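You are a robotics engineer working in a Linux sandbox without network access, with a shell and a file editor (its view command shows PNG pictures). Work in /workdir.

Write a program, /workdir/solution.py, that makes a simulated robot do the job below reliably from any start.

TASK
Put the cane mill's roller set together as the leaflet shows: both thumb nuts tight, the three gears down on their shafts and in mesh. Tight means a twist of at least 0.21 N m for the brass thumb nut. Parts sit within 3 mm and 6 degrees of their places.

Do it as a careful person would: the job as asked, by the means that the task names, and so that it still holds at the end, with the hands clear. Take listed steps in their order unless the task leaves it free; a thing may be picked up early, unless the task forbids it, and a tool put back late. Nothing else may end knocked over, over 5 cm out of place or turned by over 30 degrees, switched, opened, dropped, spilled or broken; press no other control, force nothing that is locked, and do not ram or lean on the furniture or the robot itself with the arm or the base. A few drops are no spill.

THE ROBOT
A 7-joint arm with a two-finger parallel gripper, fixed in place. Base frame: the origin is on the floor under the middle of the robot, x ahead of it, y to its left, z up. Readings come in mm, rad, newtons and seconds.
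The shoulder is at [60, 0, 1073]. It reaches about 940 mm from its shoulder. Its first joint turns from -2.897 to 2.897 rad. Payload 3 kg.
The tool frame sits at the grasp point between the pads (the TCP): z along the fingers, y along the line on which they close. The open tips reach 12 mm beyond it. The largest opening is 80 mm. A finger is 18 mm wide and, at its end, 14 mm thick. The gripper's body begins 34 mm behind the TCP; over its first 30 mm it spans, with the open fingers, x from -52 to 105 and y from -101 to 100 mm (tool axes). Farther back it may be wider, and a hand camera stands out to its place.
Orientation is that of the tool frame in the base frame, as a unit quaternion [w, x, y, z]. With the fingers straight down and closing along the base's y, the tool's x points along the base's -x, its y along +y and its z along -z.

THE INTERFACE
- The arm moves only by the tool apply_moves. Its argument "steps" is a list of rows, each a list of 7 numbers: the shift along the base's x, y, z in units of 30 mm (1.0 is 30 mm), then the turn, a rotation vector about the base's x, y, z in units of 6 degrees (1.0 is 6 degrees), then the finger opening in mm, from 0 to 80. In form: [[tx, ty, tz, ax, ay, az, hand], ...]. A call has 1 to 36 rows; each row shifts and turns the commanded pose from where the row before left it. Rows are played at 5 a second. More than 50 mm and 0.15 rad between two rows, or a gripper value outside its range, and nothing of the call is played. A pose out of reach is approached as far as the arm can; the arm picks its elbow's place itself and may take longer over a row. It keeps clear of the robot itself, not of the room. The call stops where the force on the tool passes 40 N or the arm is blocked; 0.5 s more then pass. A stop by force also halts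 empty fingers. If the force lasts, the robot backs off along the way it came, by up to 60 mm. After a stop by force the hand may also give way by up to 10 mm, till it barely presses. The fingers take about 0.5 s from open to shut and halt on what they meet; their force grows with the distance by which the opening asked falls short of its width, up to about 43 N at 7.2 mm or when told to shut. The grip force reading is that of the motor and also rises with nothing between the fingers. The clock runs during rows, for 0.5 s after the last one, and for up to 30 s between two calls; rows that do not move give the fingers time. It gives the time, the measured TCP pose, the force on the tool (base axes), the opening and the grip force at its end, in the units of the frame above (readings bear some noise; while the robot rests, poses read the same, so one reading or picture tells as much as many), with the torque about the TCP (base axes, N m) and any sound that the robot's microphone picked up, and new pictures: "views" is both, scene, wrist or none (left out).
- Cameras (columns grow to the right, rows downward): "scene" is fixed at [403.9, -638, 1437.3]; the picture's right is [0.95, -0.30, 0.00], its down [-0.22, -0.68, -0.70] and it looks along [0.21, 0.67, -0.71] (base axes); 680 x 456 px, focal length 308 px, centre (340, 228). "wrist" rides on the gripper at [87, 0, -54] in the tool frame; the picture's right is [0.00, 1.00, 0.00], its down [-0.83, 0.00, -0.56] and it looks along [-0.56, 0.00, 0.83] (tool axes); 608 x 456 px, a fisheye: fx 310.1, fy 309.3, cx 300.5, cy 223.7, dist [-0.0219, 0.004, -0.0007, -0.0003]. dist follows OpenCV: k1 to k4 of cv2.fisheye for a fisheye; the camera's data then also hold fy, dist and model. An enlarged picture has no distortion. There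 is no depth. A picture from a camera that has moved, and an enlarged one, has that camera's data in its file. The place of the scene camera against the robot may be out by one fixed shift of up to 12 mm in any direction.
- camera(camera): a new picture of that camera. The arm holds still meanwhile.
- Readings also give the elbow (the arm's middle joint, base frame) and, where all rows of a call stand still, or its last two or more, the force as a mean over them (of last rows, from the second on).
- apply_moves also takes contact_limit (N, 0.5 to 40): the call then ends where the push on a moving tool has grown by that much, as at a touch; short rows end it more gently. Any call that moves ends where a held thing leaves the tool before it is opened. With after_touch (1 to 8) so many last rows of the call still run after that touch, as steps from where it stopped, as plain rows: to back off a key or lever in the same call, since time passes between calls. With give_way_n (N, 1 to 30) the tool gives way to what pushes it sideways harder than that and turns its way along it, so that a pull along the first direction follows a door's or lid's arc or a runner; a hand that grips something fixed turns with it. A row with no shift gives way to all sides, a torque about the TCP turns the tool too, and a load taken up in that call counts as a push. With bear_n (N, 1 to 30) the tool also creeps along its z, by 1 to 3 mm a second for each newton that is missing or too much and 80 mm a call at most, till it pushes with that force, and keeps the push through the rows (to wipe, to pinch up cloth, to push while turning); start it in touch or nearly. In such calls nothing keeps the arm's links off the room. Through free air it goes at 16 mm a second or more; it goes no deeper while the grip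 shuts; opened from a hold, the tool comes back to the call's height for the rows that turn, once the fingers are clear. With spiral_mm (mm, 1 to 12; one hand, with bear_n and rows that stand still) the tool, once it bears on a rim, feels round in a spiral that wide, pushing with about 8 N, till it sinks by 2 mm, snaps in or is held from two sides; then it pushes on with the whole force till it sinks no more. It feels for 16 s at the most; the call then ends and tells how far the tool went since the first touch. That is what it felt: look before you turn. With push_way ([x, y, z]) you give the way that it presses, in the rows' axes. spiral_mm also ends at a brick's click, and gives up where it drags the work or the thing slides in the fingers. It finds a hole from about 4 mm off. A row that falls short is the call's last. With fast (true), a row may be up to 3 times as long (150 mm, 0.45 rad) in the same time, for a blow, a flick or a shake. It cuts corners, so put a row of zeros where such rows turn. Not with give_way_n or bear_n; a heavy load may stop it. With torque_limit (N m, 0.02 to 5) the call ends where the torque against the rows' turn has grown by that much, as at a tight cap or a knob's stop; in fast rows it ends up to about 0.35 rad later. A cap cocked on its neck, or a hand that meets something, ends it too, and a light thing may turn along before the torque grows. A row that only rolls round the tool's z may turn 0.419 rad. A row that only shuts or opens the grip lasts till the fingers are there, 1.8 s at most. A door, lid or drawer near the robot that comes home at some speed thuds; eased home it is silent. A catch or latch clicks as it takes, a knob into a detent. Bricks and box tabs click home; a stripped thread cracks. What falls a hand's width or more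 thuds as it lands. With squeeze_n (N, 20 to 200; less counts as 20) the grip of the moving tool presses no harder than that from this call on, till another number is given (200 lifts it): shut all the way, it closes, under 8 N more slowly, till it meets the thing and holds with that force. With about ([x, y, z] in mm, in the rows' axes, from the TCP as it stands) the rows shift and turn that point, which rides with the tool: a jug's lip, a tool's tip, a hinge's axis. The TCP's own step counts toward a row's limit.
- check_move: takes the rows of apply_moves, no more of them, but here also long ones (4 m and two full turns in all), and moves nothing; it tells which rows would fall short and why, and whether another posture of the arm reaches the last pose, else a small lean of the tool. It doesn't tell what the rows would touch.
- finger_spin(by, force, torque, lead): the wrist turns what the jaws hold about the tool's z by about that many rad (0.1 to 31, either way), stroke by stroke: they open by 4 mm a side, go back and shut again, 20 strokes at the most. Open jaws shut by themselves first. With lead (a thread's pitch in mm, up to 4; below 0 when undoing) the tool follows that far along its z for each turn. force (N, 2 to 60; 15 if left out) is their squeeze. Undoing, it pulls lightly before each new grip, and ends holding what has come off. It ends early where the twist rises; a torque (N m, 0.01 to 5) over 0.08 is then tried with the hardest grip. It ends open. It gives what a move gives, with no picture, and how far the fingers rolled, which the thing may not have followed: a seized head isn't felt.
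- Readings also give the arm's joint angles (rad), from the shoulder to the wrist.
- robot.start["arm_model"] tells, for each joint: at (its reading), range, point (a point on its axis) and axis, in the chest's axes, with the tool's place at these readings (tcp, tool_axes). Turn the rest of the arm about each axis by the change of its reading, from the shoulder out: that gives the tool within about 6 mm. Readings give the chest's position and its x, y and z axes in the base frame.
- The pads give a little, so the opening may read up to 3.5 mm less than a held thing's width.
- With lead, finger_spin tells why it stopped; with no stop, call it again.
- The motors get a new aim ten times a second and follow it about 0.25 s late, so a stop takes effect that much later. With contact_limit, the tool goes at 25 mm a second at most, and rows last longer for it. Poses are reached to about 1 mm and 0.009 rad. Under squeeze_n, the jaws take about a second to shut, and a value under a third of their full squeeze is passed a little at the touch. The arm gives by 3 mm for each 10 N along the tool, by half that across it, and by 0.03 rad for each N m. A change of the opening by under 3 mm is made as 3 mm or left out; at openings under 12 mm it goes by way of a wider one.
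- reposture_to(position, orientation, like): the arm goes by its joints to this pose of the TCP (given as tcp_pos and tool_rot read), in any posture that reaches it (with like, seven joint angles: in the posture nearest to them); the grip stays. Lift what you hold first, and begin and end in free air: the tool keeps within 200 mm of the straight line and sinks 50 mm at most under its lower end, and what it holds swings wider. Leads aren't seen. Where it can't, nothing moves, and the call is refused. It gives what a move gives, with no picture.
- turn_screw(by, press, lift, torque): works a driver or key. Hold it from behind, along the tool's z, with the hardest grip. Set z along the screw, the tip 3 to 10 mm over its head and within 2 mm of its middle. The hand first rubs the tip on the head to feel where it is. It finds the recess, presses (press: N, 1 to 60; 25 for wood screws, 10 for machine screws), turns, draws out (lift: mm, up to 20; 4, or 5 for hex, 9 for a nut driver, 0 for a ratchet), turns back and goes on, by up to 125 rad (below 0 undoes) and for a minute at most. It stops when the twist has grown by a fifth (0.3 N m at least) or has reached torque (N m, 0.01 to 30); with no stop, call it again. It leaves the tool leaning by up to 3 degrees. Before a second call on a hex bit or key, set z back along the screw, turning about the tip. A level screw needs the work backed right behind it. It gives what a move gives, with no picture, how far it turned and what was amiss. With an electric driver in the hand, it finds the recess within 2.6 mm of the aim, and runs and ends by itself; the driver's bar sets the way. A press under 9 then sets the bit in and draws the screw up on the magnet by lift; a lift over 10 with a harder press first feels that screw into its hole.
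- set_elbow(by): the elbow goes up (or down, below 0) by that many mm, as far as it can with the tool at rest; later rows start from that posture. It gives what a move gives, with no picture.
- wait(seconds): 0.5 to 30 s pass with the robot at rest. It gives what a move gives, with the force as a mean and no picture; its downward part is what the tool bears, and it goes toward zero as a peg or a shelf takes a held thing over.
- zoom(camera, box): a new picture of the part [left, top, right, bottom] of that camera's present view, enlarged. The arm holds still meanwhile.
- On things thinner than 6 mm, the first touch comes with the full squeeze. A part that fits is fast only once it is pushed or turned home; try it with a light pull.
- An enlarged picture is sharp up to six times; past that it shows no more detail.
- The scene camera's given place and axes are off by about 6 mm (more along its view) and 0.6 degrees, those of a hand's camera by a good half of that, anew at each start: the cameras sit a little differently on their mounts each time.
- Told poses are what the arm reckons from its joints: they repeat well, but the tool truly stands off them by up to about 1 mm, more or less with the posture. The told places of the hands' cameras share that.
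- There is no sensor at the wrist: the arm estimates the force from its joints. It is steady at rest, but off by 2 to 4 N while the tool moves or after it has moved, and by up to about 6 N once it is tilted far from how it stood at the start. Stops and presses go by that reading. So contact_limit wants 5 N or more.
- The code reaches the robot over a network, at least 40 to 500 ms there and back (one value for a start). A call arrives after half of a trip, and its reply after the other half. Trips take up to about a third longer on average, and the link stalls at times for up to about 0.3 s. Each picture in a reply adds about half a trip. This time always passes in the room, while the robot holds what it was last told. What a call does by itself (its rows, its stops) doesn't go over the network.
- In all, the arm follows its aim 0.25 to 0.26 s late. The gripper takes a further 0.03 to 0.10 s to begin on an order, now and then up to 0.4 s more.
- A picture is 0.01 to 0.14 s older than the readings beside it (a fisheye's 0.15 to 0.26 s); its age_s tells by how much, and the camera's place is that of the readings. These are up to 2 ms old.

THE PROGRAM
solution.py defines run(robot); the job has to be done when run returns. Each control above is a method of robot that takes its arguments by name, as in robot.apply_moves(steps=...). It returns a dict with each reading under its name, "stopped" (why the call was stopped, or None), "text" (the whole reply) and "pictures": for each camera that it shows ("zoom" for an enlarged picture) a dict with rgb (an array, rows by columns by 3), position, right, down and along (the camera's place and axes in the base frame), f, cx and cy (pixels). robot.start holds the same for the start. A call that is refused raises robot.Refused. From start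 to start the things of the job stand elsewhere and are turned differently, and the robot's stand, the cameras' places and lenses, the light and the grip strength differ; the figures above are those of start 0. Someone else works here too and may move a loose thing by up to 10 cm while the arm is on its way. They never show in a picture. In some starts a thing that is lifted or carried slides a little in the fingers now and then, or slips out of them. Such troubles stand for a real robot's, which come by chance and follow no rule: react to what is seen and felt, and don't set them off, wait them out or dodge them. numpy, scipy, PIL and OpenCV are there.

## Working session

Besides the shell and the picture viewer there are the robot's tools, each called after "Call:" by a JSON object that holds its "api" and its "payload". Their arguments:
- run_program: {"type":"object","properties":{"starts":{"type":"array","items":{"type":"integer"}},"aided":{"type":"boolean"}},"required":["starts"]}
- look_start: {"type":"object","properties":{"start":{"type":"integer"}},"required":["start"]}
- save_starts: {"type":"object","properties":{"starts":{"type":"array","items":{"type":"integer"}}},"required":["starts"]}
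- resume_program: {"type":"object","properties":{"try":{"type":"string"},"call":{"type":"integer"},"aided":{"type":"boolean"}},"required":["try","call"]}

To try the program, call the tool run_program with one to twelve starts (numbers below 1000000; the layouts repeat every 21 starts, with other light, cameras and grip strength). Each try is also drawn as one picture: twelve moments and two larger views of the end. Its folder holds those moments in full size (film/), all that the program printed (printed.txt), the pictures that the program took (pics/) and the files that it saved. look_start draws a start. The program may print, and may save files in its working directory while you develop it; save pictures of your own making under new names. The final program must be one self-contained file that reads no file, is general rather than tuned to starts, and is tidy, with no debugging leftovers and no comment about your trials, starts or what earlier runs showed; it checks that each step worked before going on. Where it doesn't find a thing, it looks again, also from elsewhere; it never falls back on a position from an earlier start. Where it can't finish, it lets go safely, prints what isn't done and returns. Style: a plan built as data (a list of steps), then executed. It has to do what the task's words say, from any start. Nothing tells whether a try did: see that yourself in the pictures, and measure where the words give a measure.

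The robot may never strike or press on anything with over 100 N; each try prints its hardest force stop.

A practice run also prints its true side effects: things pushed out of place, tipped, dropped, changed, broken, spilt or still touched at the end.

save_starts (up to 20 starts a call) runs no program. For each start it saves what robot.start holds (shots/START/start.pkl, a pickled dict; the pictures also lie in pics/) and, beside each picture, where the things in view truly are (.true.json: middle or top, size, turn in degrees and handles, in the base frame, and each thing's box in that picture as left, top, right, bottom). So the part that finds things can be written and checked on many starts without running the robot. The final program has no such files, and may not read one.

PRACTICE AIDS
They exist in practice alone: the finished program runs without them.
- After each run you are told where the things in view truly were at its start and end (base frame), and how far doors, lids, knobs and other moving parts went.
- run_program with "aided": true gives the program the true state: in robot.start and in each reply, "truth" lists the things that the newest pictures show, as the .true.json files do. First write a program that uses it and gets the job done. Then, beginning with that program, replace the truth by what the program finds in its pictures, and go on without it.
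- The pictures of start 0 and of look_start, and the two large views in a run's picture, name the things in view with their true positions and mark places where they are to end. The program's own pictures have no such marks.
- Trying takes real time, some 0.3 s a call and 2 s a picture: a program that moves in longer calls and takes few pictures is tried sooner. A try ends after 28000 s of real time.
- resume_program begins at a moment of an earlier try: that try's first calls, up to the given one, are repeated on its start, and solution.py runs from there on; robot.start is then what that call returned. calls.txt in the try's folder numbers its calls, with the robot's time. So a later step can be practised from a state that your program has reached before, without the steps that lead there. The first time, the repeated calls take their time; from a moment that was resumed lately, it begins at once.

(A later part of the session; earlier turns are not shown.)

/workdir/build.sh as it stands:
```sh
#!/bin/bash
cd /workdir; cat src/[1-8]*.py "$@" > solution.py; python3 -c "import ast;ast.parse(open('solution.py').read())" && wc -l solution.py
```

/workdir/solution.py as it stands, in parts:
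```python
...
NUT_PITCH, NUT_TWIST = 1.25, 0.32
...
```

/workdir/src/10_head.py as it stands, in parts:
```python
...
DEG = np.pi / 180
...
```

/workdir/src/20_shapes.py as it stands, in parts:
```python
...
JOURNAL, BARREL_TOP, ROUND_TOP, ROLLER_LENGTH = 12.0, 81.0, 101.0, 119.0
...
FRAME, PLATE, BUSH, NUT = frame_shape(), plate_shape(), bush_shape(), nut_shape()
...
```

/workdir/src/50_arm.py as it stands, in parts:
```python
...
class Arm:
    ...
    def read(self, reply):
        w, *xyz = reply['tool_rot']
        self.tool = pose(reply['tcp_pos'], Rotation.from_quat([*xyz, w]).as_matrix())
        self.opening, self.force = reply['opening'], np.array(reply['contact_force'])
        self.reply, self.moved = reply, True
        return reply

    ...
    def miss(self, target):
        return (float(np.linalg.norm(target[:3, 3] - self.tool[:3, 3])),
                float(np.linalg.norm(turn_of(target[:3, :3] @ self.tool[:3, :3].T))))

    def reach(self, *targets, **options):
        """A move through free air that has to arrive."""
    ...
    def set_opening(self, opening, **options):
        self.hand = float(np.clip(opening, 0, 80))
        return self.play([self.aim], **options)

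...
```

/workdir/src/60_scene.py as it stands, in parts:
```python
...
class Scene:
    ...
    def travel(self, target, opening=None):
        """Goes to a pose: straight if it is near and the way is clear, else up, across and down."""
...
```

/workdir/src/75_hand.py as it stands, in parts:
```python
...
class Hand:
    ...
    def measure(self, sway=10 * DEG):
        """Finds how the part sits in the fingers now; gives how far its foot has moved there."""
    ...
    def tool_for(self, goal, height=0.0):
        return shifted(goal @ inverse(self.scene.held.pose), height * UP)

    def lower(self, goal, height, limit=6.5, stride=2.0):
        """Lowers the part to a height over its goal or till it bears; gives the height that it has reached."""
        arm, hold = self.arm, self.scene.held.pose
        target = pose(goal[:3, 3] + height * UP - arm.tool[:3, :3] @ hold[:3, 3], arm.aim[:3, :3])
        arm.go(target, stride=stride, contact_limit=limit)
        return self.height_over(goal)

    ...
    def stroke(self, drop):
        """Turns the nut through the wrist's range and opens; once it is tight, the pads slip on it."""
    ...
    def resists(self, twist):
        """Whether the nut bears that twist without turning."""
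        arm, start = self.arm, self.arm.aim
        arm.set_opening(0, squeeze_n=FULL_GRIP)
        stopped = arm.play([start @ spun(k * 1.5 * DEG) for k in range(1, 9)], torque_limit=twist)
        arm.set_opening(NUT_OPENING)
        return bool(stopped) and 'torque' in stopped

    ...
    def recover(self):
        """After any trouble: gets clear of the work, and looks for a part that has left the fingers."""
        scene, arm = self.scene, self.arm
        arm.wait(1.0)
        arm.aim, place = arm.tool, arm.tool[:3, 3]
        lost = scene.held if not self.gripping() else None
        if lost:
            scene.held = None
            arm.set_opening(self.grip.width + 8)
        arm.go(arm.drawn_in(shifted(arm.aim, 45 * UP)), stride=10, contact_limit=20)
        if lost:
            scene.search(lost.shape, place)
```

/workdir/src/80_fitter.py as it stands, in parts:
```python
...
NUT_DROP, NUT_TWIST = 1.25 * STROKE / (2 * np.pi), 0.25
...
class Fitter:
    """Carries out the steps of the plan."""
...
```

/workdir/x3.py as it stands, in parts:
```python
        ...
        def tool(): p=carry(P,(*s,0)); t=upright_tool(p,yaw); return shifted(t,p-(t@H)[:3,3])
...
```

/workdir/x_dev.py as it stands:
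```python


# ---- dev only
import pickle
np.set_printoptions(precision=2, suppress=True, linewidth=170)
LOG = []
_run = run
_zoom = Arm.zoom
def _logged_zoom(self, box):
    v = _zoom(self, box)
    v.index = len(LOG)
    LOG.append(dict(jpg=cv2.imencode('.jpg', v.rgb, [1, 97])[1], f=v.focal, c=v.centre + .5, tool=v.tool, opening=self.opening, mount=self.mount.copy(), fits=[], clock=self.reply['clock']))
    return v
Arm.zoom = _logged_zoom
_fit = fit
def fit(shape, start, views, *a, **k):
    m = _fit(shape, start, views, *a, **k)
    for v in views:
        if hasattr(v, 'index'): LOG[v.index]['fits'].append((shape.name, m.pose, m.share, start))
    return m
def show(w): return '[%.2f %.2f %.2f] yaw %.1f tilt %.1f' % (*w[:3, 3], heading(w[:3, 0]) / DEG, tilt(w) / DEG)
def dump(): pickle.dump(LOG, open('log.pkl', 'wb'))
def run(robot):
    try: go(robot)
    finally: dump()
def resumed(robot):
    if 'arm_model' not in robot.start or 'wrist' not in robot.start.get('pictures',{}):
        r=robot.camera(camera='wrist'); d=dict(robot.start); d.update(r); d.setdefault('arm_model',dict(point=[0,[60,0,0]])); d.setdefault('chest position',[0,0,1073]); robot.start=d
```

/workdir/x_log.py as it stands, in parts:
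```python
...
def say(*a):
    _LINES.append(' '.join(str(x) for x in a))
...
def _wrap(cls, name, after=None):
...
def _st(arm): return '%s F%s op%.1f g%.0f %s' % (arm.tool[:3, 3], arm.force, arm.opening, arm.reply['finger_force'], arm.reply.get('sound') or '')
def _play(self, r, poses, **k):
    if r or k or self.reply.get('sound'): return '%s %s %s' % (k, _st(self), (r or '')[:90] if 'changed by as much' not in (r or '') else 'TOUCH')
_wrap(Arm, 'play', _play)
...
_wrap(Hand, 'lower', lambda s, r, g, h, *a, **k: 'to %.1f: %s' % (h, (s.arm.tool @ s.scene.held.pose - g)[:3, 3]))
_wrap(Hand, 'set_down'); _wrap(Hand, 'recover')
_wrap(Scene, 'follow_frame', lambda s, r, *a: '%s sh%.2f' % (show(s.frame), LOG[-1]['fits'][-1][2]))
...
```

```bash
cd /workdir && cat src/80_fitter.py
```

```text
# ---------------------------------------------------------------- fitting the parts

SEATED = 3.5
NUT_DROP, NUT_TWIST = 1.25 * STROKE / (2 * np.pi), 0.25
TAPS = [1.2 * level(angle * DEG) for angle in (0, 180, 90, 270, 45, 225)]
ATTEMPTS = 7


class Fitter:
    """Carries out the steps of the plan."""

    def __init__(self, robot):
        self.arm = Arm(robot)
        self.scene = Scene(self.arm)
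        self.hand = Hand(self.scene)

    def carry_out(self, step):
        for _ in range(ATTEMPTS):
            try:
                return step.action(self, step)
            except Trouble as trouble:
                print(f'{step.name}: {trouble}')
                self.hand.recover()
        raise Trouble(f'{step.name} did not work out')

    def leave(self):
        """Sets down what is still in the fingers and takes the hand clear."""
        scene, arm = self.scene, self.arm
        if scene.held:
            self.hand.set_down()
        if scene.frame is not None:
            scene.travel(arm.station(arm.bearing(scene.frame[:3, 3]), 450, scene.level + 330), opening=80)

    # Finding the places

    def fitted_on(self, step, shapes):
        """The index of the fitted part of those kinds that is nearest to the step's seat."""
        fitted = self.scene.fitted
        return min((k for k in range(len(fitted)) if fitted[k][0] in shapes), key=lambda k: apart(fitted[k][1], step.seat))

    def remeasure(self, index, middle, half):
        """Measures a fitted part again from a view of the spot at that height on it; gives its pose."""
        scene = self.scene
        shape, where = scene.fitted[index]
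        view = self.arm.look(carry(scene.frame @ where, middle * UP), half)
        blockers = scene.assembly()[:index + 1] + scene.assembly()[index + 2:] + scene.in_hand(view.tool)
        match = locate(shape, scene.frame @ levelled(where), [view], 6, np.pi, blockers=blockers)
        if match.share > 0.55 and match.count > 20:
            scene.fitted[index] = shape, inverse(scene.frame) @ match.pose
        return scene.frame @ scene.fitted[index][1]

    def goals(self, step):
        """The poses in which a part would do on its seat."""
        seat = self.scene.frame @ step.seat
        if step.shape in GEARS:
            square = self.scene.frame @ self.scene.fitted[self.fitted_on(step, ROLLERS)][1]
            seat = flat(*square[:2, 3], seat[2, 3], heading(square[:3, 0]))
        if step.shape is NUT:
            return [(0, pose(seat[:3, 3], (self.hand.wound(seat[:3, 3], WOUND_UP) @ self.scene.held.pose)[:3, :3]))]
        return [(0, seat @ turned) for turned in all_round(1 if step.shape is PLATE else 4 if step.shape in GEARS else 36)]

    def goal_for(self, step):
        """The goal and the opening to let go with; None if the part has to be taken in another grip."""
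        hold = self.scene.held.pose
        askew = step.shape is NUT and (lean_of(hold) > 3 * DEG or np.linalg.norm(hold[:2, 3]) > 1.5)
        if self.hand.grip.lasting and not askew:
            return choose_goal(self.scene, self.goals(step), self.hand.grip.width)
        return None

    def fetch(self, step):
        """Takes a part and brings it within sight of its seat; gives its goal and the opening to let go with."""
        scene, hand = self.scene, self.hand
        for _ in range(4):
            if not scene.held:
                hand.take(step.shape, scene.frame @ step.seat)
            choice = self.goal_for(step)
            if choice:
                mark = carry(scene.frame, (*step.seat[:2, 3], ROLLER_FOOT + ROLLER_LENGTH))
                scene.follow_frame(hand.tool_for(choice[0]), mark if step.shape in (BUSH, *GEARS) else None)
                if step.shape in (BUSH, *GEARS):
                    self.remeasure(self.fitted_on(step, ROLLERS), ROLLER_LENGTH - 7, 18)
                if step.shape is SMALL_GEAR:
                    self.remeasure(self.fitted_on(step, [LARGE_GEAR]), GEAR_THICK, 42)
                hand.measure()
                choice = self.goal_for(step)
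            if choice:
                return choice
            hand.set_down()
        raise Trouble(f'no grip on the {step.shape.name} reaches its seat')

    # Feeling the way in

    def line_up(self, goal, height):
        """Brings the part to a height over its goal, and makes sure that it has not slid on the way."""
        scene, hand = self.scene, self.hand
        scene.travel(hand.tool_for(goal, height))
        for _ in range(2):
            if hand.measure() < 0.4:
                break
            self.arm.reach(hand.tool_for(goal, height))

    def feel_in(self, goal, depth, spiral=None):
        """Lowers the part to a height over its goal.  Where it catches, it taps round, then feels in a spiral."""
        arm, hand = self.arm, self.hand
        height = hand.lower(goal, depth - SEATED)
        for count, aside in enumerate(TAPS):
            if height < depth + SEATED:
                return
            hand.lower(shifted(goal, aside), height + 2)
            if count % 3 == 0 and hand.measure() > 0.8:
                arm.go(hand.tool_for(shifted(goal, aside), hand.height_over(goal)), contact_limit=10)
            height = hand.lower(shifted(goal, aside), depth - SEATED, limit=6.5 + count)
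        if height > depth + SEATED and spiral:
            hand.lower(goal, height + 1)
            arm.play([arm.aim] * 2, bear_n=spiral, spiral_mm=2.5, push_way=[0, 0, -1])
            height = hand.lower(goal, depth - SEATED)
        if height > depth + SEATED:
            raise Trouble(f'the {self.scene.held.shape.name} caught {height:.0f} mm over its seat')

    def seen_on_seat(self, step, goal):
        """Looks at a part that was let go on its seat; gives its pose."""
        scene, shape = self.scene, step.shape
        view = self.arm.look(carry(goal, shape.middle), shape.size + 12)
        blockers, play = scene.things(), 3 * DEG if shape in (*ROLLERS, PLATE) else 0.001
        starts = [goal @ pose(axes=turn(way)) for way in square_grid(play, 1.5 * DEG)]
        guess, _ = best_of(shape, [view], starts, np.outer(np.arange(-2, 36), UP), 1.5, blockers)
        match = fit(shape, guess, [view], (0.2, 0.2, 3, play, play, 0.1), 2.5, blockers)
        if merit(shape, match, [view], blockers) < 0.42 or apart(match.pose, goal) > 4:
            scene.search(shape, goal[:3, 3])
            raise Trouble(f'the {shape.name} does not show on its seat')
        return match.pose

    def record(self, step, goal, where):
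        scene = self.scene
        if (where - goal)[2, 3] > SEATED:
            scene.loose.append(Part(step.shape, where))
            raise Trouble(f'the {step.shape.name} is not down on its seat')
        scene.fitted.append((step.shape, inverse(scene.frame) @ flat(*goal[:3, 3], heading(where[:3, 0]))))

    def finish(self, step, goal, opening):
        self.hand.let_go(opening)
        self.record(step, goal, self.seen_on_seat(step, goal))

    # The actions

    def take_stock(self, step):
        scene = self.scene
        views = scene.find_frame()
        scene.find_corner(views)
        scene.find_leaflet(views)
        scene.calibrate()
        scene.find_corner(views)
        views += scene.survey(*SURVEYS[0][1])
        scene.find_leaflet(views)
        scene.take_stock(views, scene.frame[:3, 3], 680)
        scene.find_trays(views)

    def stand_roller(self, step):
        goal, opening = self.fetch(step)
        self.line_up(goal, ROLLER_LENGTH + 15)
        if self.hand.lower(goal, 20, limit=8, stride=5) > 24:
            raise Trouble('the roller met something on its way down')
        self.line_up(goal, 16)
        self.feel_in(goal, 0, spiral=10)
        self.finish(step, goal, opening)

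    def lay_plate(self, step):
        goal, opening = self.fetch(step)
        self.line_up(goal, 40)
        self.feel_in(goal, 0, spiral=8)
        self.finish(step, goal, opening)

    def press_bush(self, step):
        goal, opening = self.fetch(step)
        shaft = self.scene.frame @ self.scene.fitted[self.fitted_on(step, ROLLERS)][1]
        over_shaft = pose((*shaft[:2, 3], goal[2, 3]), goal[:3, :3])
        self.line_up(over_shaft, 39)
        self.feel_in(over_shaft, 22)
        self.feel_in(over_shaft, 10, spiral=15)
        self.feel_in(goal, 1, spiral=20)
        self.hand.lower(goal, -9, limit=27)
        self.finish(step, goal, opening)

    def mesh_gear(self, step):
        scene, hand = self.scene, self.hand
        goal, opening = self.fetch(step)
        self.line_up(goal, 25)
        if step.shape is SMALL_GEAR:
            hand.lower(goal, 20)
            self.feel_in(goal, 13, spiral=8)
            driver = scene.fitted[self.fitted_on(step, [LARGE_GEAR])][1]
            yaw = heading(scene.frame[:3, 0]) - heading(driver[:3, 0]) * LARGE_GEAR.teeth / SMALL_GEAR.teeth
            if hand.height_over(goal) > 10.5:
                goal = goal @ spun(wrap(yaw - heading(goal[:3, 0]), 2 * np.pi / SMALL_GEAR.teeth))
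                self.arm.go(hand.tool_for(goal, 13.5))
        self.feel_in(goal, 0, spiral=10)
        self.finish(step, goal, opening)

    def start_nut(self, step):
        """Sets a nut on its stud and gives it a first turn."""
        scene, arm, hand = self.scene, self.arm, self.hand
        goal, _ = self.fetch(step)
        self.line_up(goal, 14)
        if not 2 < hand.lower(goal, -2) < 9:
            raise Trouble('the nut did not meet its stud')
        arm.go(shifted(arm.aim, -UP))
        height = hand.height_over(goal)
        hand.stroke(NUT_DROP)
        scene.held = None
        scene.fitted.append((NUT, step.seat))
        self.run_down(step, height - NUT_DROP, int(height / NUT_DROP))

    def run_down(self, step, height, strokes):
        """Turns a nut that stands that high on its stud, with the fingers open round it."""
        arm, hand = self.arm, self.hand
        for _ in range(strokes):
            start = hand.wound(carry(self.scene.frame @ step.seat, max(height, 0) * UP), WOUND_UP)
            arm.roll(start, arm.attitude(arm.aim)[2] - WOUND_UP)
            hand.stroke(np.clip(height, 0, NUT_DROP))
            height -= NUT_DROP

    def screw_nut(self, step):
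        """Runs a nut down till further strokes take it no lower and it bears the twist."""
        scene, arm, hand = self.scene, self.arm, self.hand
        if scene.fitted[-1][1] is not step.seat:
            self.start_nut(step)
        before, firm = np.inf, False
        for _ in range(6):
            seat = scene.frame @ step.seat
            scene.follow_frame(hand.wound(seat[:3, 3], 0), carry(seat, NUT_HEIGHT * UP))
            seat, nut = scene.frame @ step.seat, scene.fitted.pop()
            height = (self.seen_on_seat(step, seat) - seat)[2, 3]
            scene.fitted.append(nut)
            if firm and height < 2.5 and height > before - 0.7:
                return
            tool = hand.wound(carry(seat, max(height, 0) * UP), WOUND_UP)
            scene.travel(backed(tool, CLOSE_UP), NUT_OPENING)
            arm.go(tool, stride=8, contact_limit=10)
            self.run_down(step, height, 2 if height < 1 and before < np.inf else int(height / NUT_DROP) + 2)
            arm.roll(arm.aim @ spun(-np.pi / 4), -np.pi / 4)
            before, firm = height, hand.resists(NUT_TWIST) or hand.resists(NUT_TWIST)
        raise Trouble('the nut does not come tight')


# ---------------------------------------------------------------- the plan

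Step = namedtuple('Step', 'name action shape seat', defaults=(None, None))
GEAR_FOOT = ROLLER_FOOT + ROUND_TOP

PLAN = [
    Step('find the frame and the parts', Fitter.take_stock),
    Step('large roller', Fitter.stand_roller, LARGE_ROLLER, flat(*SHAFTS[0], ROLLER_FOOT)),
    Step('first small roller', Fitter.stand_roller, SMALL_ROLLER, flat(*SHAFTS[1], ROLLER_FOOT)),
    Step('second small roller', Fitter.stand_roller, SMALL_ROLLER, flat(*SHAFTS[2], ROLLER_FOOT)),
    Step('bearing plate', Fitter.lay_plate, PLATE, flat(0, 0, POST_TOP)),
    Step('first thumb nut', Fitter.screw_nut, NUT, flat(*POSTS[0], POST_TOP + PLATE_THICK)),
    Step('second thumb nut', Fitter.screw_nut, NUT, flat(*POSTS[1], POST_TOP + PLATE_THICK)),
    Step('bush of the large roller', Fitter.press_bush, BUSH, flat(*SHAFTS[0], POST_TOP)),
    Step('bush of the first small roller', Fitter.press_bush, BUSH, flat(*SHAFTS[1], POST_TOP)),
    Step('bush of the second small roller', Fitter.press_bush, BUSH, flat(*SHAFTS[2], POST_TOP)),
    Step('large gear', Fitter.mesh_gear, LARGE_GEAR, flat(*SHAFTS[0], GEAR_FOOT)),
    Step('first small gear', Fitter.mesh_gear, SMALL_GEAR, flat(*SHAFTS[1], GEAR_FOOT)),
    Step('second small gear', Fitter.mesh_gear, SMALL_GEAR, flat(*SHAFTS[2], GEAR_FOOT)),
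]


def run(robot):
    fitter, left = Fitter(robot), list(PLAN)
    try:
        while left:
            fitter.carry_out(left[0])
            left.pop(0)
    except (Trouble, robot.Refused) as trouble:
        print(f'Stopped: {trouble}')
    try:
        fitter.leave()
    except (Trouble, robot.Refused) as trouble:
        print(f'The hand could not be taken clear: {trouble}')
    print('Not done: ' + ', '.join(step.name for step in left) if left else 'The roller set is assembled.')
```

```bash
cd /workdir && python3 - <<'E'
import re
p='src/80_fitter.py'; s=open(p).read()
s=s.replace('''    def line_up(self, goal, height):
        """Brings the part to a height over its goal, and makes sure that it has not slid on the way."""
        scene, hand = self.scene, self.hand
        scene.travel(hand.tool_for(goal, height))
        for _ in range(2):
            if hand.measure() < 0.4:
                break
            self.arm.reach(hand.tool_for(goal, height))
''','''    def bring(self, goal, height):
        self.scene.travel(self.hand.tool_for(goal, height))
        self.line_up(goal, height)

    def line_up(self, goal, height):
        """Makes up for how the part has slid in the fingers on its way to a height over its goal."""
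        for _ in range(2):
            if self.hand.measure() < 0.4:
                break
            self.arm.reach(self.hand.tool_for(goal, height))
''')
s=s.replace("self.line_up(goal, ROLLER_LENGTH + 15)","self.bring(goal, ROLLER_LENGTH + 15)")
s=s.replace('''        if self.hand.lower(goal, 20, limit=8, stride=5) > 24:''','''        if self.hand.lower(goal, 17, limit=9, stride=5) > 21:''')
s=s.replace("self.line_up(goal, 16)","self.line_up(goal, 17)")
s=s.replace("self.line_up(goal, 40)","self.bring(goal, 40)").replace("self.line_up(over_shaft, 39)","self.bring(over_shaft, 39)").replace("self.line_up(goal, 25)","self.bring(goal, 25)").replace("self.line_up(goal, 14)","self.bring(goal, 14)")
s=s.replace('''        hand.stroke(NUT_DROP)
        scene.held = None
        scene.fitted.append((NUT, step.seat))
''','''        scene.held = None
        scene.fitted.append((NUT, step.seat))
        hand.stroke(NUT_DROP)
''')
open(p,'w').write(s)
p='src/75_hand.py'; s=open(p).read()
s=s.replace('''        if lost:
            scene.held = None
            arm.set_opening(self.grip.width + 8)
''','''        if lost:
            scene.held = None
        if arm.hand == 0 and not scene.held:
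            arm.set_opening(self.grip.width + 8)
''')
open(p,'w').write(s)
p='x_log.py'; s=open(p).read()
s=re.sub(r"_wrap\(Arm, 'spin'.*\n","",s)
s=s.replace("_wrap(Hand, 'set_down')","""def _roll(s, r, t, a):
    if a > 1: return 'z%.1f F%s M%s op%.1f g%.0f miss %.1f %s' % (s.tool[2, 3], s.force, np.array(s.reply['moment']), s.opening, s.reply['finger_force'], s.miss(t)[1] / DEG, s.reply.get('sound') or '')
_wrap(Arm, 'roll', _roll)
_wrap(Hand, 'resists', lambda s, r, *a: str(r))
_wrap(Hand, 'set_down')""")
s=s.replace("return '%s %s %s' % (k, _st(self),","return '%s %s %s' % (k, _st(self) + (' M%s' % np.array(self.reply['moment']) if 'torque_limit' in k else ''),")
open(p,'w').write(s)
E
./build.sh x_dev.py x_log.py; ls runs/020_start12; grep -n -i "spin" runs/020_start12/log.txt | head -20
```

```text
1890 solution.py
calls.txt
film
film.png
log.pkl
log.txt
pics
printed.txt
solution.py
states.pkl
81:t385 v56 spin [434.5 374.8 874. ] F[ 0.2 -1.1  1.2] op44.9 g0  rolled 17.977 strokes 7 None
84:t453 v57 spin [434.3 374.5 871.9] F[-0.7 -1.2  1.1] op44.4 g0  rolled 15.533 strokes 6 None
87:t522 v58 spin [433.9 374.  870.7] F[-1.  -0.5  0.1] op44.9 g0  rolled 10.402 strokes 6 None
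90:t592 v59 spin [434.1 374.9 870.6] F[-1.8 -0.7  0.3] op44.9 g0  rolled 10.489 strokes 8 None
93:t649 v60 spin [431.4 374.8 870.5] F[-1.2 -0.7 -0.5] op44.9 g0  rolled 6.301 strokes 6 the twist at the wrist rose to the torque asked for
107:t746 v67 spin [500.7 542.  875.1] F[-1.2 -1.9  0.2] op45.8 g0  rolled 18.151 strokes 7 None
110:t814 v68 spin [498.3 544.9 872.8] F[-0.1 -1.8 -0.7] op44.6 g0  rolled 15.708 strokes 6 None
113:t886 v69 spin [497.8 545.3 872.8] F[ 0.  -0.6 -1.2] op45.8 g0  rolled 12.584 strokes 6 None
116:t968 v70 spin [500.6 542.  873.4] F[ 0.1 -1.   1.1] op46.0 g0  rolled 12.828 strokes 8 the twist at the wrist rose to the torque asked for
```

```bash
cd /workdir && cat > x_t.py <<'E'
_rd = Fitter.run_down
def _run_down(self, step, height, strokes):
    if height > 3:
        say('FREE TEST'); self.hand.resists(NUT_TWIST)
    return _rd(self, step, height, strokes)
Fitter.run_down = _run_down
E
./build.sh x_dev.py x_log.py x_t.py
```

```text
1896 solution.py
```

Call:
{"api": "run_program", "payload": {"starts": [21,22,24,25,26,29,30,34,35,36,37,38]}}

```text
start 21: the simulator could not run this start; take another

start 22: the program ran to its end; ended at 1024 s after 549 calls; force stops 0; side effects: none; picture: runs/023_start22/film.png
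truly, at the start (base frame, mm): cane mill frame middle [664.0, -57.0, 800.0], turned -27.0 degrees; large mill roller middle [701.0, 64.0, 767.0], turned -159.0 degrees; brass bush middle [636.0, -266.0, 751.0], turned 2.0 degrees; large gear middle [567.0, -354.0, 755.0], turned -88.0 degrees; small mill roller middle [699.0, 389.0, 803.0], turned 89.0 degrees; brass bush middle [639.0, -351.0, 751.0], turned 2.0 degrees; small gear middle [564.0, -266.0, 755.0], turned -71.0 degrees; small mill roller middle [717.0, 150.0, 803.0], turned -173.0 degrees; brass bush middle [642.0, -436.0, 751.0], turned 2.0 degrees; small gear middle [570.0, -442.0, 755.0], turned -54.0 degrees; bearing plate middle [747.0, -442.0, 770.0], turned -141.0 degrees; brass thumb nut middle [589.0, 360.0, 753.0], turned -174.0 degrees; brass thumb nut middle [696.0, 263.0, 753.0], turned -131.0 degrees
truly, at the end (base frame, mm): cane mill frame middle [664.0, -57.0, 800.0], turned -27.0 degrees; large mill roller middle [672.0, -40.0, 822.0], turned 23.0 degrees; brass bush middle [624.0, -56.0, 856.0], turned -25.0 degrees; large gear middle [673.0, -41.0, 875.0], turned -68.0 degrees; small mill roller middle [689.0, -88.0, 822.0], turned 33.0 degrees; small gear middle [624.0, -56.0, 875.0], turned -32.0 degrees; small mill roller middle [624.0, -56.0, 822.0], turned 154.0 degrees; brass bush middle [689.0, -88.0, 856.0], turned -9.0 degrees; small gear middle [689.0, -88.0, 875.0], turned -58.0 degrees; bearing plate middle [663.0, -59.0, 863.0], turned -27.0 degrees; brass thumb nut middle [744.0, -99.0, 863.0], turned -67.0 degrees; brass thumb nut middle [583.0, -17.0, 863.0], turned -21.0 degrees
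The roller set is assembled.

start 24: the program ran to its end; ended at 443 s after 226 calls; force stops 0; side effects: none; picture: runs/023_start24/film.png
truly, at the start (base frame, mm): cane mill frame middle [494.0, 527.0, 800.0], turned 127.0 degrees; large mill roller middle [282.0, 440.0, 767.0], turned 43.0 degrees; brass bush middle [615.0, 375.0, 751.0], turned -166.0 degrees; large gear middle [563.0, 164.0, 755.0], turned -47.0 degrees; small mill roller middle [120.0, 864.0, 766.0], turned -142.0 degrees; brass bush middle [616.0, 213.0, 751.0], turned 43.0 degrees; small gear middle [503.0, 228.0, 755.0], turned -30.0 degrees; small mill roller middle [171.0, 668.0, 803.0], turned 60.0 degrees; brass bush middle [674.0, 151.0, 751.0], turned 43.0 degrees; small gear middle [607.0, 93.0, 755.0], turned -132.0 degrees; bearing plate middle [723.0, 265.0, 771.0], turned -114.0 degrees; brass thumb nut middle [272.0, 602.0, 753.0], turned -110.0 degrees; brass thumb nut middle [-4.0, 720.0, 749.0], turned 170.0 degrees; gear tray middle [637.0, 234.0, 748.0], turned -47.0 degrees
truly, at the end (base frame, mm): cane mill frame middle [494.0, 527.0, 800.0], turned 127.0 degrees; large mill roller middle [282.0, 440.0, 767.0], turned 43.0 degrees; brass bush middle [615.0, 375.0, 751.0], turned -166.0 degrees; large gear middle [563.0, 164.0, 755.0], turned -47.0 degrees; small mill roller middle [120.0, 864.0, 766.0], turned -142.0 degrees; brass bush middle [616.0, 213.0, 751.0], turned 43.0 degrees; small gear middle [503.0, 228.0, 755.0], turned -30.0 degrees; small mill roller middle [171.0, 668.0, 803.0], turned 60.0 degrees; brass bush middle [674.0, 151.0, 751.0], turned 43.0 degrees; small gear middle [607.0, 93.0, 755.0], turned -132.0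 degrees; bearing plate middle [723.0, 265.0, 771.0], turned -114.0 degrees; brass thumb nut middle [272.0, 602.0, 753.0], turned -110.0 degrees; brass thumb nut middle [-4.0, 720.0, 749.0], turned 170.0 degrees; gear tray middle [637.0, 234.0, 748.0], turned -47.0 degrees
find the frame and the parts: the arm fell short of a pose
find the frame and the parts: the arm fell short of a pose
find the frame and the parts: the arm fell short of a pose
find the frame and the parts: the arm fell short of a pose
find the frame and the parts: the arm fell short of a pose
find the frame and the parts: the arm fell short of a pose
find the frame and the parts: the arm fell short of a pose
Stopped: find the frame and the parts did not work out
Not done: find the frame and the parts, large roller, first small roller, second small roller, bearing plate, first thumb nut, second thumb nut, bush of the large roller, bush of the first small roller, bush of the second small roller, large gear, first small gear, second small gear

start 25: the simulator could not run this start; take another

start 26: the simulator could not run this start; take another

start 29: the program ran to its end; ended at 1942 s after 1121 calls; force stops 0; side effects: none; picture: runs/023_start29/film.png
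truly, at the start (base frame, mm): cane mill frame middle [394.0, 475.0, 800.0], turned -159.0 degrees; large mill roller middle [177.0, 598.0, 803.0], turned -63.0 degrees; brass bush middle [548.0, 305.0, 751.0], turned 51.0 degrees; large gear middle [568.0, 195.0, 755.0], turned -39.0 degrees; small mill roller middle [274.0, 652.0, 803.0], turned -44.0 degrees; brass bush middle [586.0, 266.0, 751.0], turned -50.0 degrees; small gear middle [500.0, 251.0, 755.0], turned -22.0 degrees; small mill roller middle [185.0, 864.0, 803.0], turned -102.0 degrees; brass bush middle [707.0, 191.0, 751.0], turned 19.0 degrees; small gear middle [634.0, 126.0, 755.0], turned 129.0 degrees; bearing plate middle [637.0, 354.0, 771.0], turned 104.0 degrees; brass thumb nut middle [130.0, 757.0, 753.0], turned 179.0 degrees; brass thumb nut middle [55.0, 737.0, 753.0], turned -69.0 degrees; roller tray middle [191.0, 704.0, 748.0], turned -48.0 degrees
truly, at the end (base frame, mm): cane mill frame middle [394.0, 474.0, 800.0], turned -160.0 degrees; large mill roller middle [401.0, 457.0, 822.0], turned -90.0 degrees; brass bush middle [548.0, 305.0, 751.0], turned 51.0 degrees; large gear middle [568.0, 195.0, 755.0], turned -39.0 degrees; small mill roller middle [355.0, 477.0, 822.0], turned -50.0 degrees; brass bush middle [586.0, 266.0, 751.0], turned -50.0 degrees; small gear middle [500.0, 251.0, 755.0], turned -22.0 degrees; small mill roller middle [423.0, 503.0, 822.0], turned -30.0 degrees; brass bush middle [707.0, 191.0, 751.0], turned 19.0 degrees; small gear middle [634.0, 126.0, 755.0], turned 129.0 degrees; bearing plate middle [394.0, 477.0, 863.0], turned -160.0 degrees; brass thumb nut middle [310.0, 444.0, 863.0], turned -83.0 degrees; brass thumb nut middle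 [478.0, 506.0, 863.0], turned -2.0 degrees
first thumb nut: the thumb nut was not where it had been
second thumb nut: the thumb nut does not show on its seat
second thumb nut: no thumb nut was found
second thumb nut: no thumb nut was found
second thumb nut: no thumb nut was found
second thumb nut: no thumb nut was found
second thumb nut: no thumb nut was found
second thumb nut: no thumb nut was found
Stopped: second thumb nut did not work out
Not done: second thumb nut, bush of the large roller, bush of the first small roller, bush of the second small roller, large gear, first small gear, second small gear

start 30: the simulator could not run this start; take another

start 34: the simulator could not run this start; take another

start 35: the program ran to its end; ended at 974 s after 539 calls; force stops 0; side effects: none; picture: runs/023_start35/film.png
truly, at the start (base frame, mm): cane mill frame middle [400.0, 554.0, 800.0], turned -152.0 degrees; large mill roller middle [237.0, 520.0, 767.0], turned 165.0 degrees; brass bush middle [642.0, 126.0, 747.0], turned 58.0 degrees; large gear middle [504.0, 221.0, 755.0], turned -45.0 degrees; small mill roller middle [78.0, 817.0, 803.0], turned 132.0 degrees; brass bush middle [555.0, 272.0, 751.0], turned 45.0 degrees; small gear middle [442.0, 283.0, 755.0], turned -28.0 degrees; small mill roller middle [209.0, 705.0, 803.0], turned -130.0 degrees; brass bush middle [589.0, 190.0, 751.0], turned -144.0 degrees; small gear middle [553.0, 140.0, 755.0], turned 33.0 degrees; bearing plate middle [697.0, 213.0, 769.0], turned 132.0 degrees; brass thumb nut middle [52.0, 767.0, 753.0], turned -138.0 degrees; brass thumb nut middle [192.0, 809.0, 753.0], turned -5.0 degrees
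truly, at the end (base frame, mm): cane mill frame middle [400.0, 553.0, 800.0], turned -152.0 degrees; large mill roller middle [408.0, 536.0, 822.0], turned 179.0 degrees; brass bush middle [424.0, 585.0, 856.0], turned 116.0 degrees; large gear middle [408.0, 536.0, 875.0], turned 0.0 degrees; small mill roller middle [424.0, 585.0, 822.0], turned 98.0 degrees; brass bush middle [360.0, 552.0, 856.0], turned 103.0 degrees; small gear middle [424.0, 585.0, 875.0], turned 5.0 degrees; small gear middle [360.0, 552.0, 875.0], turned 148.0 degrees; bearing plate middle [399.0, 556.0, 863.0], turned -152.0 degrees; brass thumb nut middle [320.0, 511.0, 863.0], turned -38.0 degrees; brass thumb nut middle [479.0, 596.0, 863.0], turned 86.0 degrees; gear tray middle [576.0, 293.0, 748.0], turned -45.0 degrees
The roller set is assembled.

start 36: the program did not end by itself; ended at 81 s after 53 calls; force stops 0; side effects: none; picture: runs/023_start36/film.png
truly, at the start (base frame, mm): cane mill frame middle [491.0, 500.0, 800.0], turned -61.0 degrees; large mill roller middle [350.0, 451.0, 767.0], turned 48.0 degrees; brass bush middle [602.0, 278.0, 751.0], turned 46.0 degrees; large gear middle [613.0, 167.0, 755.0], turned -44.0 degrees; small mill roller middle [212.0, 796.0, 765.0], turned 125.0 degrees; brass bush middle [656.0, 244.0, 751.0], turned -20.0 degrees; small gear middle [548.0, 219.0, 755.0], turned 109.0 degrees; small mill roller middle [305.0, 817.0, 765.0], turned 23.0 degrees; brass bush middle [724.0, 160.0, 751.0], turned 46.0 degrees; small gear middle [677.0, 106.0, 755.0], turned -10.0 degrees; bearing plate middle [786.0, 195.0, 770.0], turned -63.0 degrees; brass thumb nut middle [148.0, 749.0, 753.0], turned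 -91.0 degrees; brass thumb nut middle [275.0, 715.0, 753.0], turned -168.0 degrees; gear tray middle [684.0, 240.0, 748.0], turned -44.0 degrees
truly, at the end (base frame, mm): cane mill frame middle [491.0, 500.0, 800.0], turned -61.0 degrees; large mill roller middle [350.0, 451.0, 767.0], turned 48.0 degrees; brass bush middle [602.0, 278.0, 751.0], turned 46.0 degrees; large gear middle [613.0, 167.0, 755.0], turned -44.0 degrees; small mill roller middle [212.0, 796.0, 765.0], turned 125.0 degrees; brass bush middle [656.0, 244.0, 751.0], turned -20.0 degrees; small gear middle [548.0, 219.0, 755.0], turned 109.0 degrees; small mill roller middle [305.0, 817.0, 765.0], turned 23.0 degrees; brass bush middle [724.0, 160.0, 751.0], turned 46.0 degrees; small gear middle [677.0, 106.0, 755.0], turned -10.0 degrees; bearing plate middle [786.0, 195.0, 770.0], turned -63.0 degrees; brass thumb nut middle [148.0, 749.0, 753.0], turned -91.0 degrees; brass thumb nut middle [275.0, 715.0, 753.0], turned -168.0 degrees; roller tray middle [266.0, 697.0, 748.0], turned -44.0 degrees

start 37: the simulator could not run this start; take another

start 38: the simulator could not run this start; take another
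```

```bash
cd /workdir; ls runs | tail -14; for s in 21 36; do echo == $s; ls -la runs/023_start$s; tail -5 runs/023_start$s/printed.txt; tail -3 runs/023_start$s/calls.txt; done; free -m; dmesg 2>/dev/null | tail -5; cat /sys/fs/cgroup/memory.events /sys/fs/cgroup/memory.peak /sys/fs/cgroup/memory.max 2>/dev/null; df -h /workdir | tail -1
```

```text
021_start1
022_start12
023_start21
023_start22
023_start24
023_start25
023_start26
023_start29
023_start30
023_start34
023_start35
023_start36
023_start37
023_start38
== 21
total 108
drwxr-xr-x  4 agent agent  4096 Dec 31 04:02 .
drwxr-xr-x 74 agent agent  4096 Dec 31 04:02 ..
drwxr-xr-x  2 agent agent  4096 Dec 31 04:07 .link
drwxr-xr-x  2 agent agent  4096 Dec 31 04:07 pics
-rw-r--r--  1 agent agent     0 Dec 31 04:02 printed.txt
-rw-r--r--  1 agent agent 91291 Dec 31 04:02 solution.py
== 36
total 1516
drwxr-xr-x  4 agent agent    4096 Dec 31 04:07 .
drwxr-xr-x 74 agent agent    4096 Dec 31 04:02 ..
-rw-r--r--  1 agent agent     912 Jan  1  1970 calls.txt
drwxr-xr-x  2 agent agent    4096 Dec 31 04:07 film
-rw-r--r--  1 agent agent 1434719 Jan  1  1970 film.png
drwxr-xr-x  2 agent agent    4096 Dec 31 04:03 pics
-rw-r--r--  1 agent agent       0 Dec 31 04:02 printed.txt
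-rw-r--r--  1 agent agent   91291 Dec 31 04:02 solution.py
51 79.2 s apply_moves
52 80.6 s wait
53 81.0 s zoom
               total        used        free      shared  buff/cache   available
Mem:            3984         340        3507          13         360        3644
Swap:              0           0           0
/dev/vda        252G  3.1G   79G   4% /tail: cannot open 'runs/023_start21/calls.txt' for reading: No such file or directory
```

```bash
cd /workdir && cat runs/023_start22/log.txt | cut -c1-190 | head -150
```

```text
t149 v22 carry_out ===== find the frame and the parts done; call 63 cpu 101 missing {}
t184 v23 sight large roller [678.57 120.70 765.50] yaw -156.3 tilt 90.5 m0.65
t188 v24 sight large roller [678.53 120.16 765.96] yaw -157.1 tilt 90.3 m0.65
t188 v24 approach lean4 tw109 d563 lasting True op28
t193 v24 play {'contact_limit': 10} [713.8  30.8 769. ] F[0.4 1.  1. ] op28.1 g0  
t194 v24 play {'squeeze_n': 200} [713.8  30.7 768.9] F[0.5 1.  1.2] op13.3 g40  
t196 v24 play {'squeeze_n': 20} [713.8  30.8 768.9] F[-0.8  0.2 -0.4] op13.7 g20  
t202 v25 measure [-38.78   0.07  90.86] slant -21.5 moved 104.02 m0.35,0.65
t206 v26 measure [-34.26   0.02  91.47] slant -19.5 moved 4.56 m0.56,0.71
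t213 v27 measure [ 4.11  0.   97.65] slant 4.8 moved 38.86 m0.34,0.66
t215 v27 play {'squeeze_n': 200} [ 677.6   27.9 1008. ] F[ 0.   0.5 -5.3] op13.7 g40  
t220 v28 measure [ 4.11  0.03 97.64] slant 4.8 moved 0.03 m0.65,0.63
t226 v29 follow_frame [663.83 -58.54 739.42] yaw -26.8 tilt 0.0 sh0.98
t226 v30 measure [ 4.11 -0.04 97.67] slant 4.8 moved 0.08 m0.58,0.53
t231 v31 measure [ 4.11 -0.06 97.65] slant 4.8 moved 0.03 m0.59,0.57
t238 v31 play {'contact_limit': 9} [669.2 -42.6 875.8] F[-1.2  0.8 -4.6] op13.7 g40  
t238 v31 lower to 17.0: [-0.14 -1.45 16.41]
t239 v32 measure [ 4.11  0.   97.64] slant 4.8 moved 0.07 m0.62,0.56
t243 v32 play {'contact_limit': 6.5} [668.9 -41.9 860.3] F[-0.6  0.8 -3.6] op13.7 g40  TOUCH
t243 v32 lower to -3.5: [-0.65 -0.7   0.91]
t248 v33 seen_on_seat [ 0.01 -0.04 -0.09] tilt 0.8 m0.70
t248 v33 carry_out ===== large roller done; call 103 cpu 104
t256 v34 sight small roller [699.55 389.13 743.43] yaw -0.8 tilt 0.0 m0.73
t260 v35 sight small roller [699.68 389.14 743.45] yaw -1.3 tilt 0.0 m0.74
t260 v35 approach lean0 tw15 d661 lasting True op28
t263 v35 play {'contact_limit': 10} [700.3 389.5 841.3] F[-1.5  1.1  1.3] op27.6 g0  
t264 v35 play {'squeeze_n': 200} [700.1 389.6 841.2] F[-1.8  1.2  2.8] op13.8 g40  
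t267 v36 measure [ 1.16 -0.14 97.44] slant 0.3 moved 0.33 m0.65,0.69
t273 v37 follow_frame [663.99 -58.27 739.42] yaw -26.8 tilt 0.0 sh0.94
t273 v38 measure [ 1.16 -0.3  97.45] slant 0.3 moved 0.16 m0.56,0.60
t278 v39 measure [ 1.16 -0.45 97.46] slant 0.3 moved 0.16 m0.61,0.62
t284 v39 play {'contact_limit': 9} [689.9 -88.9 875.9] F[-1.4  0.4 -2.1] op13.8 g40  
t284 v39 lower to 17.0: [ 0.53 -0.66 16.72]
t286 v40 measure [ 1.16 -0.51 97.41] slant 0.3 moved 0.08 m0.65,0.67
t290 v40 play {'contact_limit': 6.5} [689.9 -88.9 860.1] F[-1.3  0.7 -1.6] op13.8 g40  TOUCH
t290 v40 lower to -3.5: [ 0.53 -0.53  0.97]
t294 v41 seen_on_seat [ 0.07  0.   -0.41] tilt 0.9 m0.79
t294 v41 carry_out ===== first small roller done; call 131 cpu 107
t302 v42 sight small roller [717.48 150.56 743.41] yaw 6.5 tilt 0.0 m0.70
t305 v43 sight small roller [717.44 150.51 743.44] yaw 6.5 tilt 0.0 m0.73
t305 v43 approach lean0 tw24 d587 lasting True op28
t308 v43 play {'contact_limit': 10} [717.7 151.1 840.4] F[-0.7  0.4  1.2] op27.8 g0  
t309 v43 play {'squeeze_n': 200} [716.8 150.6 840.5] F[-0.7  1.2  0.4] op13.7 g40  
t312 v44 measure [ 0.38  0.03 97.15] slant 0.7 moved 0.84 m0.62,0.77
t319 v45 follow_frame [663.94 -58.48 739.42] yaw -26.8 tilt 0.0 sh0.96
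t319 v46 measure [ 0.38  0.21 97.18] slant 0.7 moved 0.19 m0.63,0.63
t324 v47 measure [ 0.38  0.13 97.19] slant 0.7 moved 0.09 m0.60,0.60
t330 v47 play {'contact_limit': 9} [623.8 -57.  875.3] F[-0.2 -0.5 -2.9] op13.7 g40  
t330 v47 lower to 17.0: [ 0.72  0.   16.41]
t332 v48 measure [ 0.38  0.17 97.19] slant 0.7 moved 0.05 m0.69,0.70
t336 v48 play {'contact_limit': 6.5} [624.1 -57.1 859.5] F[-1.  -0.8 -1.9] op13.7 g40  TOUCH
t336 v48 lower to -3.5: [ 1.01 -0.05  0.61]
t340 v49 seen_on_seat [-0.04  0.06 -0.86] tilt 0.8 m0.77
t340 v49 carry_out ===== second small roller done; call 160 cpu 108
t346 v50 sight bearing plate [748.70 -442.82 754.87] yaw -140.6 tilt 1.7 m0.82
t350 v51 sight bearing plate [748.63 -442.78 754.82] yaw -140.6 tilt 1.8 m0.81
t350 v51 approach lean2 tw71 d695 lasting True op24
t353 v51 play {'contact_limit': 10} [ 717.5 -406.3  776.3] F[-0.6  0.2  1.5] op23.6 g0  
t354 v51 play {'squeeze_n': 200} [ 717.5 -406.4  776.3] F[-1.7  0.1  2.6] op9.8 g40  
t357 v52 measure [  0.24 -48.9   20.1 ] slant 0.0 moved 0.86 m0.71,0.82
t364 v53 follow_frame [663.49 -58.40 739.42] yaw -26.9 tilt 0.0 sh0.91
t364 v54 measure [  0.24 -48.83  20.26] slant 0.0 moved 0.18 m0.74,0.75
t370 v55 measure [  0.23 -48.82  20.34] slant 0.0 moved 0.08 m0.77,0.76
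t376 v55 play {'contact_limit': 6.5} [ 641.7 -101.6  868. ] F[-1.   0.4 -0.6] op9.8 g40  TOUCH
t376 v55 lower to -3.5: [0.58 0.24 0.16]
t381 v56 seen_on_seat [ 0.13  0.09 -0.06] tilt 0.1 m0.78
t381 v56 carry_out ===== bearing plate done; call 183 cpu 110
t388 v57 sight thumb nut [589.78 360.48 743.40] yaw -0.0 tilt 0.0 m0.78
t392 v58 sight thumb nut [589.75 360.49 743.38] yaw -0.1 tilt 0.0 m0.80
t392 v58 approach lean0 tw36 d563 lasting True op44
t394 v58 play {'contact_limit': 10} [589.6 360.4 759.6] F[-0.9  1.8  1.2] op43.8 g0  
t396 v58 play {'squeeze_n': 200} [589.6 360.3 759.7] F[-1.7  1.6  0.9] op29.2 g40  
t399 v59 measure [-0.23 -0.01 16.12] slant 0.0 moved 0.20 m0.81,0.83
t407 v60 follow_frame [664.42 -58.30 739.42] yaw -26.9 tilt 0.0 sh0.90
t407 v61 measure [-0.23 -0.02 16.11] slant 0.0 moved 0.02 m0.78,0.80
t412 v62 measure [-3.08 -0.   17.73] slant -1.3 moved 3.28 m0.70,0.78
t416 v63 measure [-3.08  0.02 17.73] slant -1.3 moved 0.02 m0.79,0.78
t419 v63 play {'contact_limit': 6.5} [747.3 -99.7 876.6] F[-0.3 -1.3  0.1] op29.2 g40  TOUCH
t419 v63 lower to -2.0: [-0.1  -0.44  5.2 ]
t422 v63 play {'squeeze_n': 200} [747.3 -99.6 876.6] F[-0.2 -1.2  2.8] op29.2 g40  
t425 v63 roll z876.5 F[-0.7 -2.5  4.9] M[-0.12 -0.04  0.03] op29.2 g40 miss 0.6 
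FREE TEST
t428 v63 play {'squeeze_n': 200} [747.2 -99.7 876.6] F[-0.7  1.7 -0.2] op30.1 g41  
t431 v63 play {'torque_limit': 0.25} [ 747.2 -100.4  876.5] F[-2.9 -1.7  5.1] op30.1 g41  M[-0.16 -0.13  0.11] 
t433 v63 resists False
t438 v63 play {'squeeze_n': 200} [744.8 -98.6 873. ] F[-0.3 -0.5  0.7] op28.6 g40  
t441 v63 roll z872.4 F[-5.2  1.   2. ] M[-0.22 -0.19  0.09] op28.6 g40 miss 0.5 
t448 v63 play {'squeeze_n': 200} [744.2 -98.8 871.5] F[-0.8 -0.3  1. ] op28.8 g40  
t452 v63 roll z871.7 F[-1.9 -2.3  3.4] M[ 0.08 -0.07 -0.02] op28.6 g40 miss 0.6 
t458 v63 play {'squeeze_n': 200} [744.3 -98.7 870.2] F[-1.3  0.3  1.3] op28.8 g40  
t461 v63 roll z870.3 F[-3.1 -1.7  4.2] M[-0.24 -0.07 -0.05] op28.6 g40 miss 0.7 
t468 v63 play {'squeeze_n': 200} [744.5 -98.4 869.2] F[-0.4  0.1  0.2] op29.2 g40  
t471 v63 roll z868.2 F[-0.5  1.2  0.6] M[-0.15 -0.23  0.09] op29.2 g40 miss 0.3 
t478 v63 play {'squeeze_n': 200} [744.4 -98.3 867.7] F[-0.8  0.4  0.4] op29.4 g40  
t481 v63 roll z867.4 F[-1.2  1.   1.5] M[-0.26 -0.21 -0.01] op29.4 g40 miss 0.2 
t489 v64 follow_frame [664.69 -58.00 739.42] yaw -27.2 tilt 0.0 sh0.74
t489 v65 seen_on_seat [ 0.1   0.24 -0.75] tilt 0.0 m0.71
t500 v65 play {'contact_limit': 10} [744.8 -99.2 869. ] F[-1.   0.9 -0.7] op40.4 g0  
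t502 v65 play {'squeeze_n': 200} [744.8 -99.2 869.3] F[-1.4  1.1 -0.6] op29.2 g40  
t506 v65 roll z868.7 F[-0.4  0.3  0.1] M[-0.04 -0.24  0.03] op28.9 g40 miss 0.3 
t512 v65 play {'squeeze_n': 200} [744.6 -98.9 869.4] F[-0.6  0.4  0.8] op28.6 g40  
t515 v65 roll z869.2 F[-4.3  1.6  1.9] M[-0.02  0.01  0.02] op28.6 g40 miss 0.8 
t520 v65 play {'squeeze_n': 200} [744.4 -99.4 869.3] F[-1.5  0.4  0.4] op29.4 g40  
t522 v65 play {'torque_limit': 0.25} [744.4 -99.2 869.6] F[-1.   0.9 -0.2] op29.4 g40  M[ 0.01 -0.21 -0.16] 
t523 v65 resists False
t525 v65 play {'squeeze_n': 200} [744.4 -99.2 869.6] F[-0.8  1.  -0.2] op29.4 g40  
t527 v65 play {'torque_limit': 0.25} [744.5 -99.3 869.6] F[-1.1  0.8  0.5] op29.4 g40  M[-0.2  -0.18  0.07] stopped in row 5: the torque grew by the amount asked; the commanded pose is now t
t529 v65 resists True
t533 v66 follow_frame [664.61 -57.90 739.42] yaw -27.3 tilt 0.0 sh0.76
t533 v67 seen_on_seat [-0.01 -0.11 -0.72] tilt 0.0 m0.74
t533 v67 carry_out ===== first thumb nut done; call 259 cpu 113
t540 v68 sight thumb nut [696.79 262.43 743.41] yaw 0.0 tilt 0.0 m0.78
t543 v69 sight thumb nut [696.80 262.52 743.40] yaw 0.0 tilt 0.0 m0.77
t543 v69 approach lean0 tw18 d610 lasting True op44
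t545 v69 play {'contact_limit': 10} [696.7 262.2 759.3] F[0.3 0.8 0.1] op44.4 g0  
t547 v69 play {'squeeze_n': 200} [696.6 261.8 759. ] F[0.1 0.4 0.5] op28.9 g40  
t550 v70 measure [-0.58 -0.04 15.65] slant 0.1 moved 0.07 m0.76,0.81
t560 v71 follow_frame [664.19 -58.04 739.42] yaw -27.1 tilt 0.0 sh0.83
t560 v72 measure [-0.58 -0.04 15.65] slant 0.1 moved 0.00 m0.82,0.86
t565 v73 measure [-0.58 -0.03 15.66] slant 0.1 moved 0.01 m0.78,0.82
t568 v73 play {'contact_limit': 6.5} [585.1 -17.5 876.1] F[-0.6 -1.5  0. ] op28.6 g40  TOUCH
t568 v73 lower to -2.0: [ 0.45 -0.47  6.83]
t570 v73 play {'squeeze_n': 200} [585.1 -17.5 876.1] F[-2.4 -3.5  3. ] op28.6 g40  
t573 v73 roll z874.7 F[-8.5  1.5  5.2] M[-0.16 -0.27 -0.14] op28.6 g40 miss 0.1 
FREE TEST
t576 v73 play {'squeeze_n': 200} [583.  -15.7 874.7] F[-1.7  0.7  0.9] op28.6 g40  
t579 v73 play {'torque_limit': 0.25} [583.2 -15.7 874.6] F[-1.3  0.5  1.3] op28.6 g40  M[-0.13 -0.28  0.07] stopped in row 6: the torque grew by the amount asked; the commanded pose is now t
t580 v73 resists True
t585 v73 play {'squeeze_n': 200} [584.9 -17.3 876.1] F[-1.   0.6  0.5] op28.6 g40  
t589 v73 roll z875.1 F[-9.   3.5  4. ] M[-0.21 -0.3   0.11] op28.6 g40 miss 0.3 
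t596 v73 play {'squeeze_n': 200} [584.8 -17.5 874.5] F[-2.8 -1.8  1.9] op28.6 g40  
t600 v73 roll z873.8 F[-10.1  -0.9   3.3] M[ 0.11 -0.41 -0.12] op28.6 g40 miss 0.3 
t606 v73 play {'squeeze_n': 200} [584.7 -17.3 873.7] F[0.2 0.1 1.8] op28.9 g40  
t610 v73 roll z872.7 F[-8.   0.6  3.7] M[-0.04 -0.25  0.1 ] op28.6 g40 miss 0.1 
t618 v73 play {'squeeze_n': 200} [584.6 -17.3 872.1] F[-3.  -3.4  0.9] op29.2 g40  
t621 v73 roll z870.9 F[-9.7 -1.4  2.9] M[ 0.04 -0.29  0.1 ] op29.1 g40 miss 0.3 
t628 v73 play {'squeeze_n': 200} [584.3 -17.5 870.9] F[-2.1 -1.6  0.6] op29.2 g40  
t632 v73 roll z869.8 F[-10.6  -1.6   1.4] M[-0.22 -0.32  0.03] op29.2 g40 miss 0.1 
t638 v73 play {'squeeze_n': 200} [584.7 -17.3 869.1] F[ 0.4 -2.2  1.9] op29.4 g40  
t642 v73 roll z867.8 F[-7.8 -2.2  1.2] M[ 0.04 -0.26 -0.01] op29.1 g40 miss 0.3 
t649 v73 play {'squeeze_n': 200} [584.9 -17.4 868.1] F[-1.4 -2.5  0.4] op28.6 g40  
t652 v73 roll z867.0 F[-10.   -3.5   1.2] M[ 0.11 -0.16  0.19] op29.4 g40 miss 0.3 
t660 v74 follow_frame [663.83 -57.83 739.42] yaw -27.2 tilt 0.0 sh0.85
t660 v75 seen_on_seat [-0.09 -0.04 -1.86] tilt 0.0 m0.75
t669 v75 play {'contact_limit': 10} [583.9 -16.3 870.2] F[-0.7  0.1  1.5] op40.2 g0  
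t672 v75 play {'squeeze_n': 200} [583.8 -16.1 870.4] F[-0.2 -0.4  2. ] op29.2 g40  
t674 v75 play {'torque_limit': 0.25} [583.8 -16.1 870.4] F[ 0.6 -0.4  0.9] op29.2 g40  M[-0.02 -0.15 -0.16] stopped in row 2: the torque grew by the amount asked; the commanded pose is now t
t676 v75 resists True
t685 v76 follow_frame [663.99 -57.61 739.42] yaw -27.2 tilt 0.0 sh0.83
t685 v77 seen_on_seat [-0.11 -0.03 -2.08] tilt 0.0 m0.73
```

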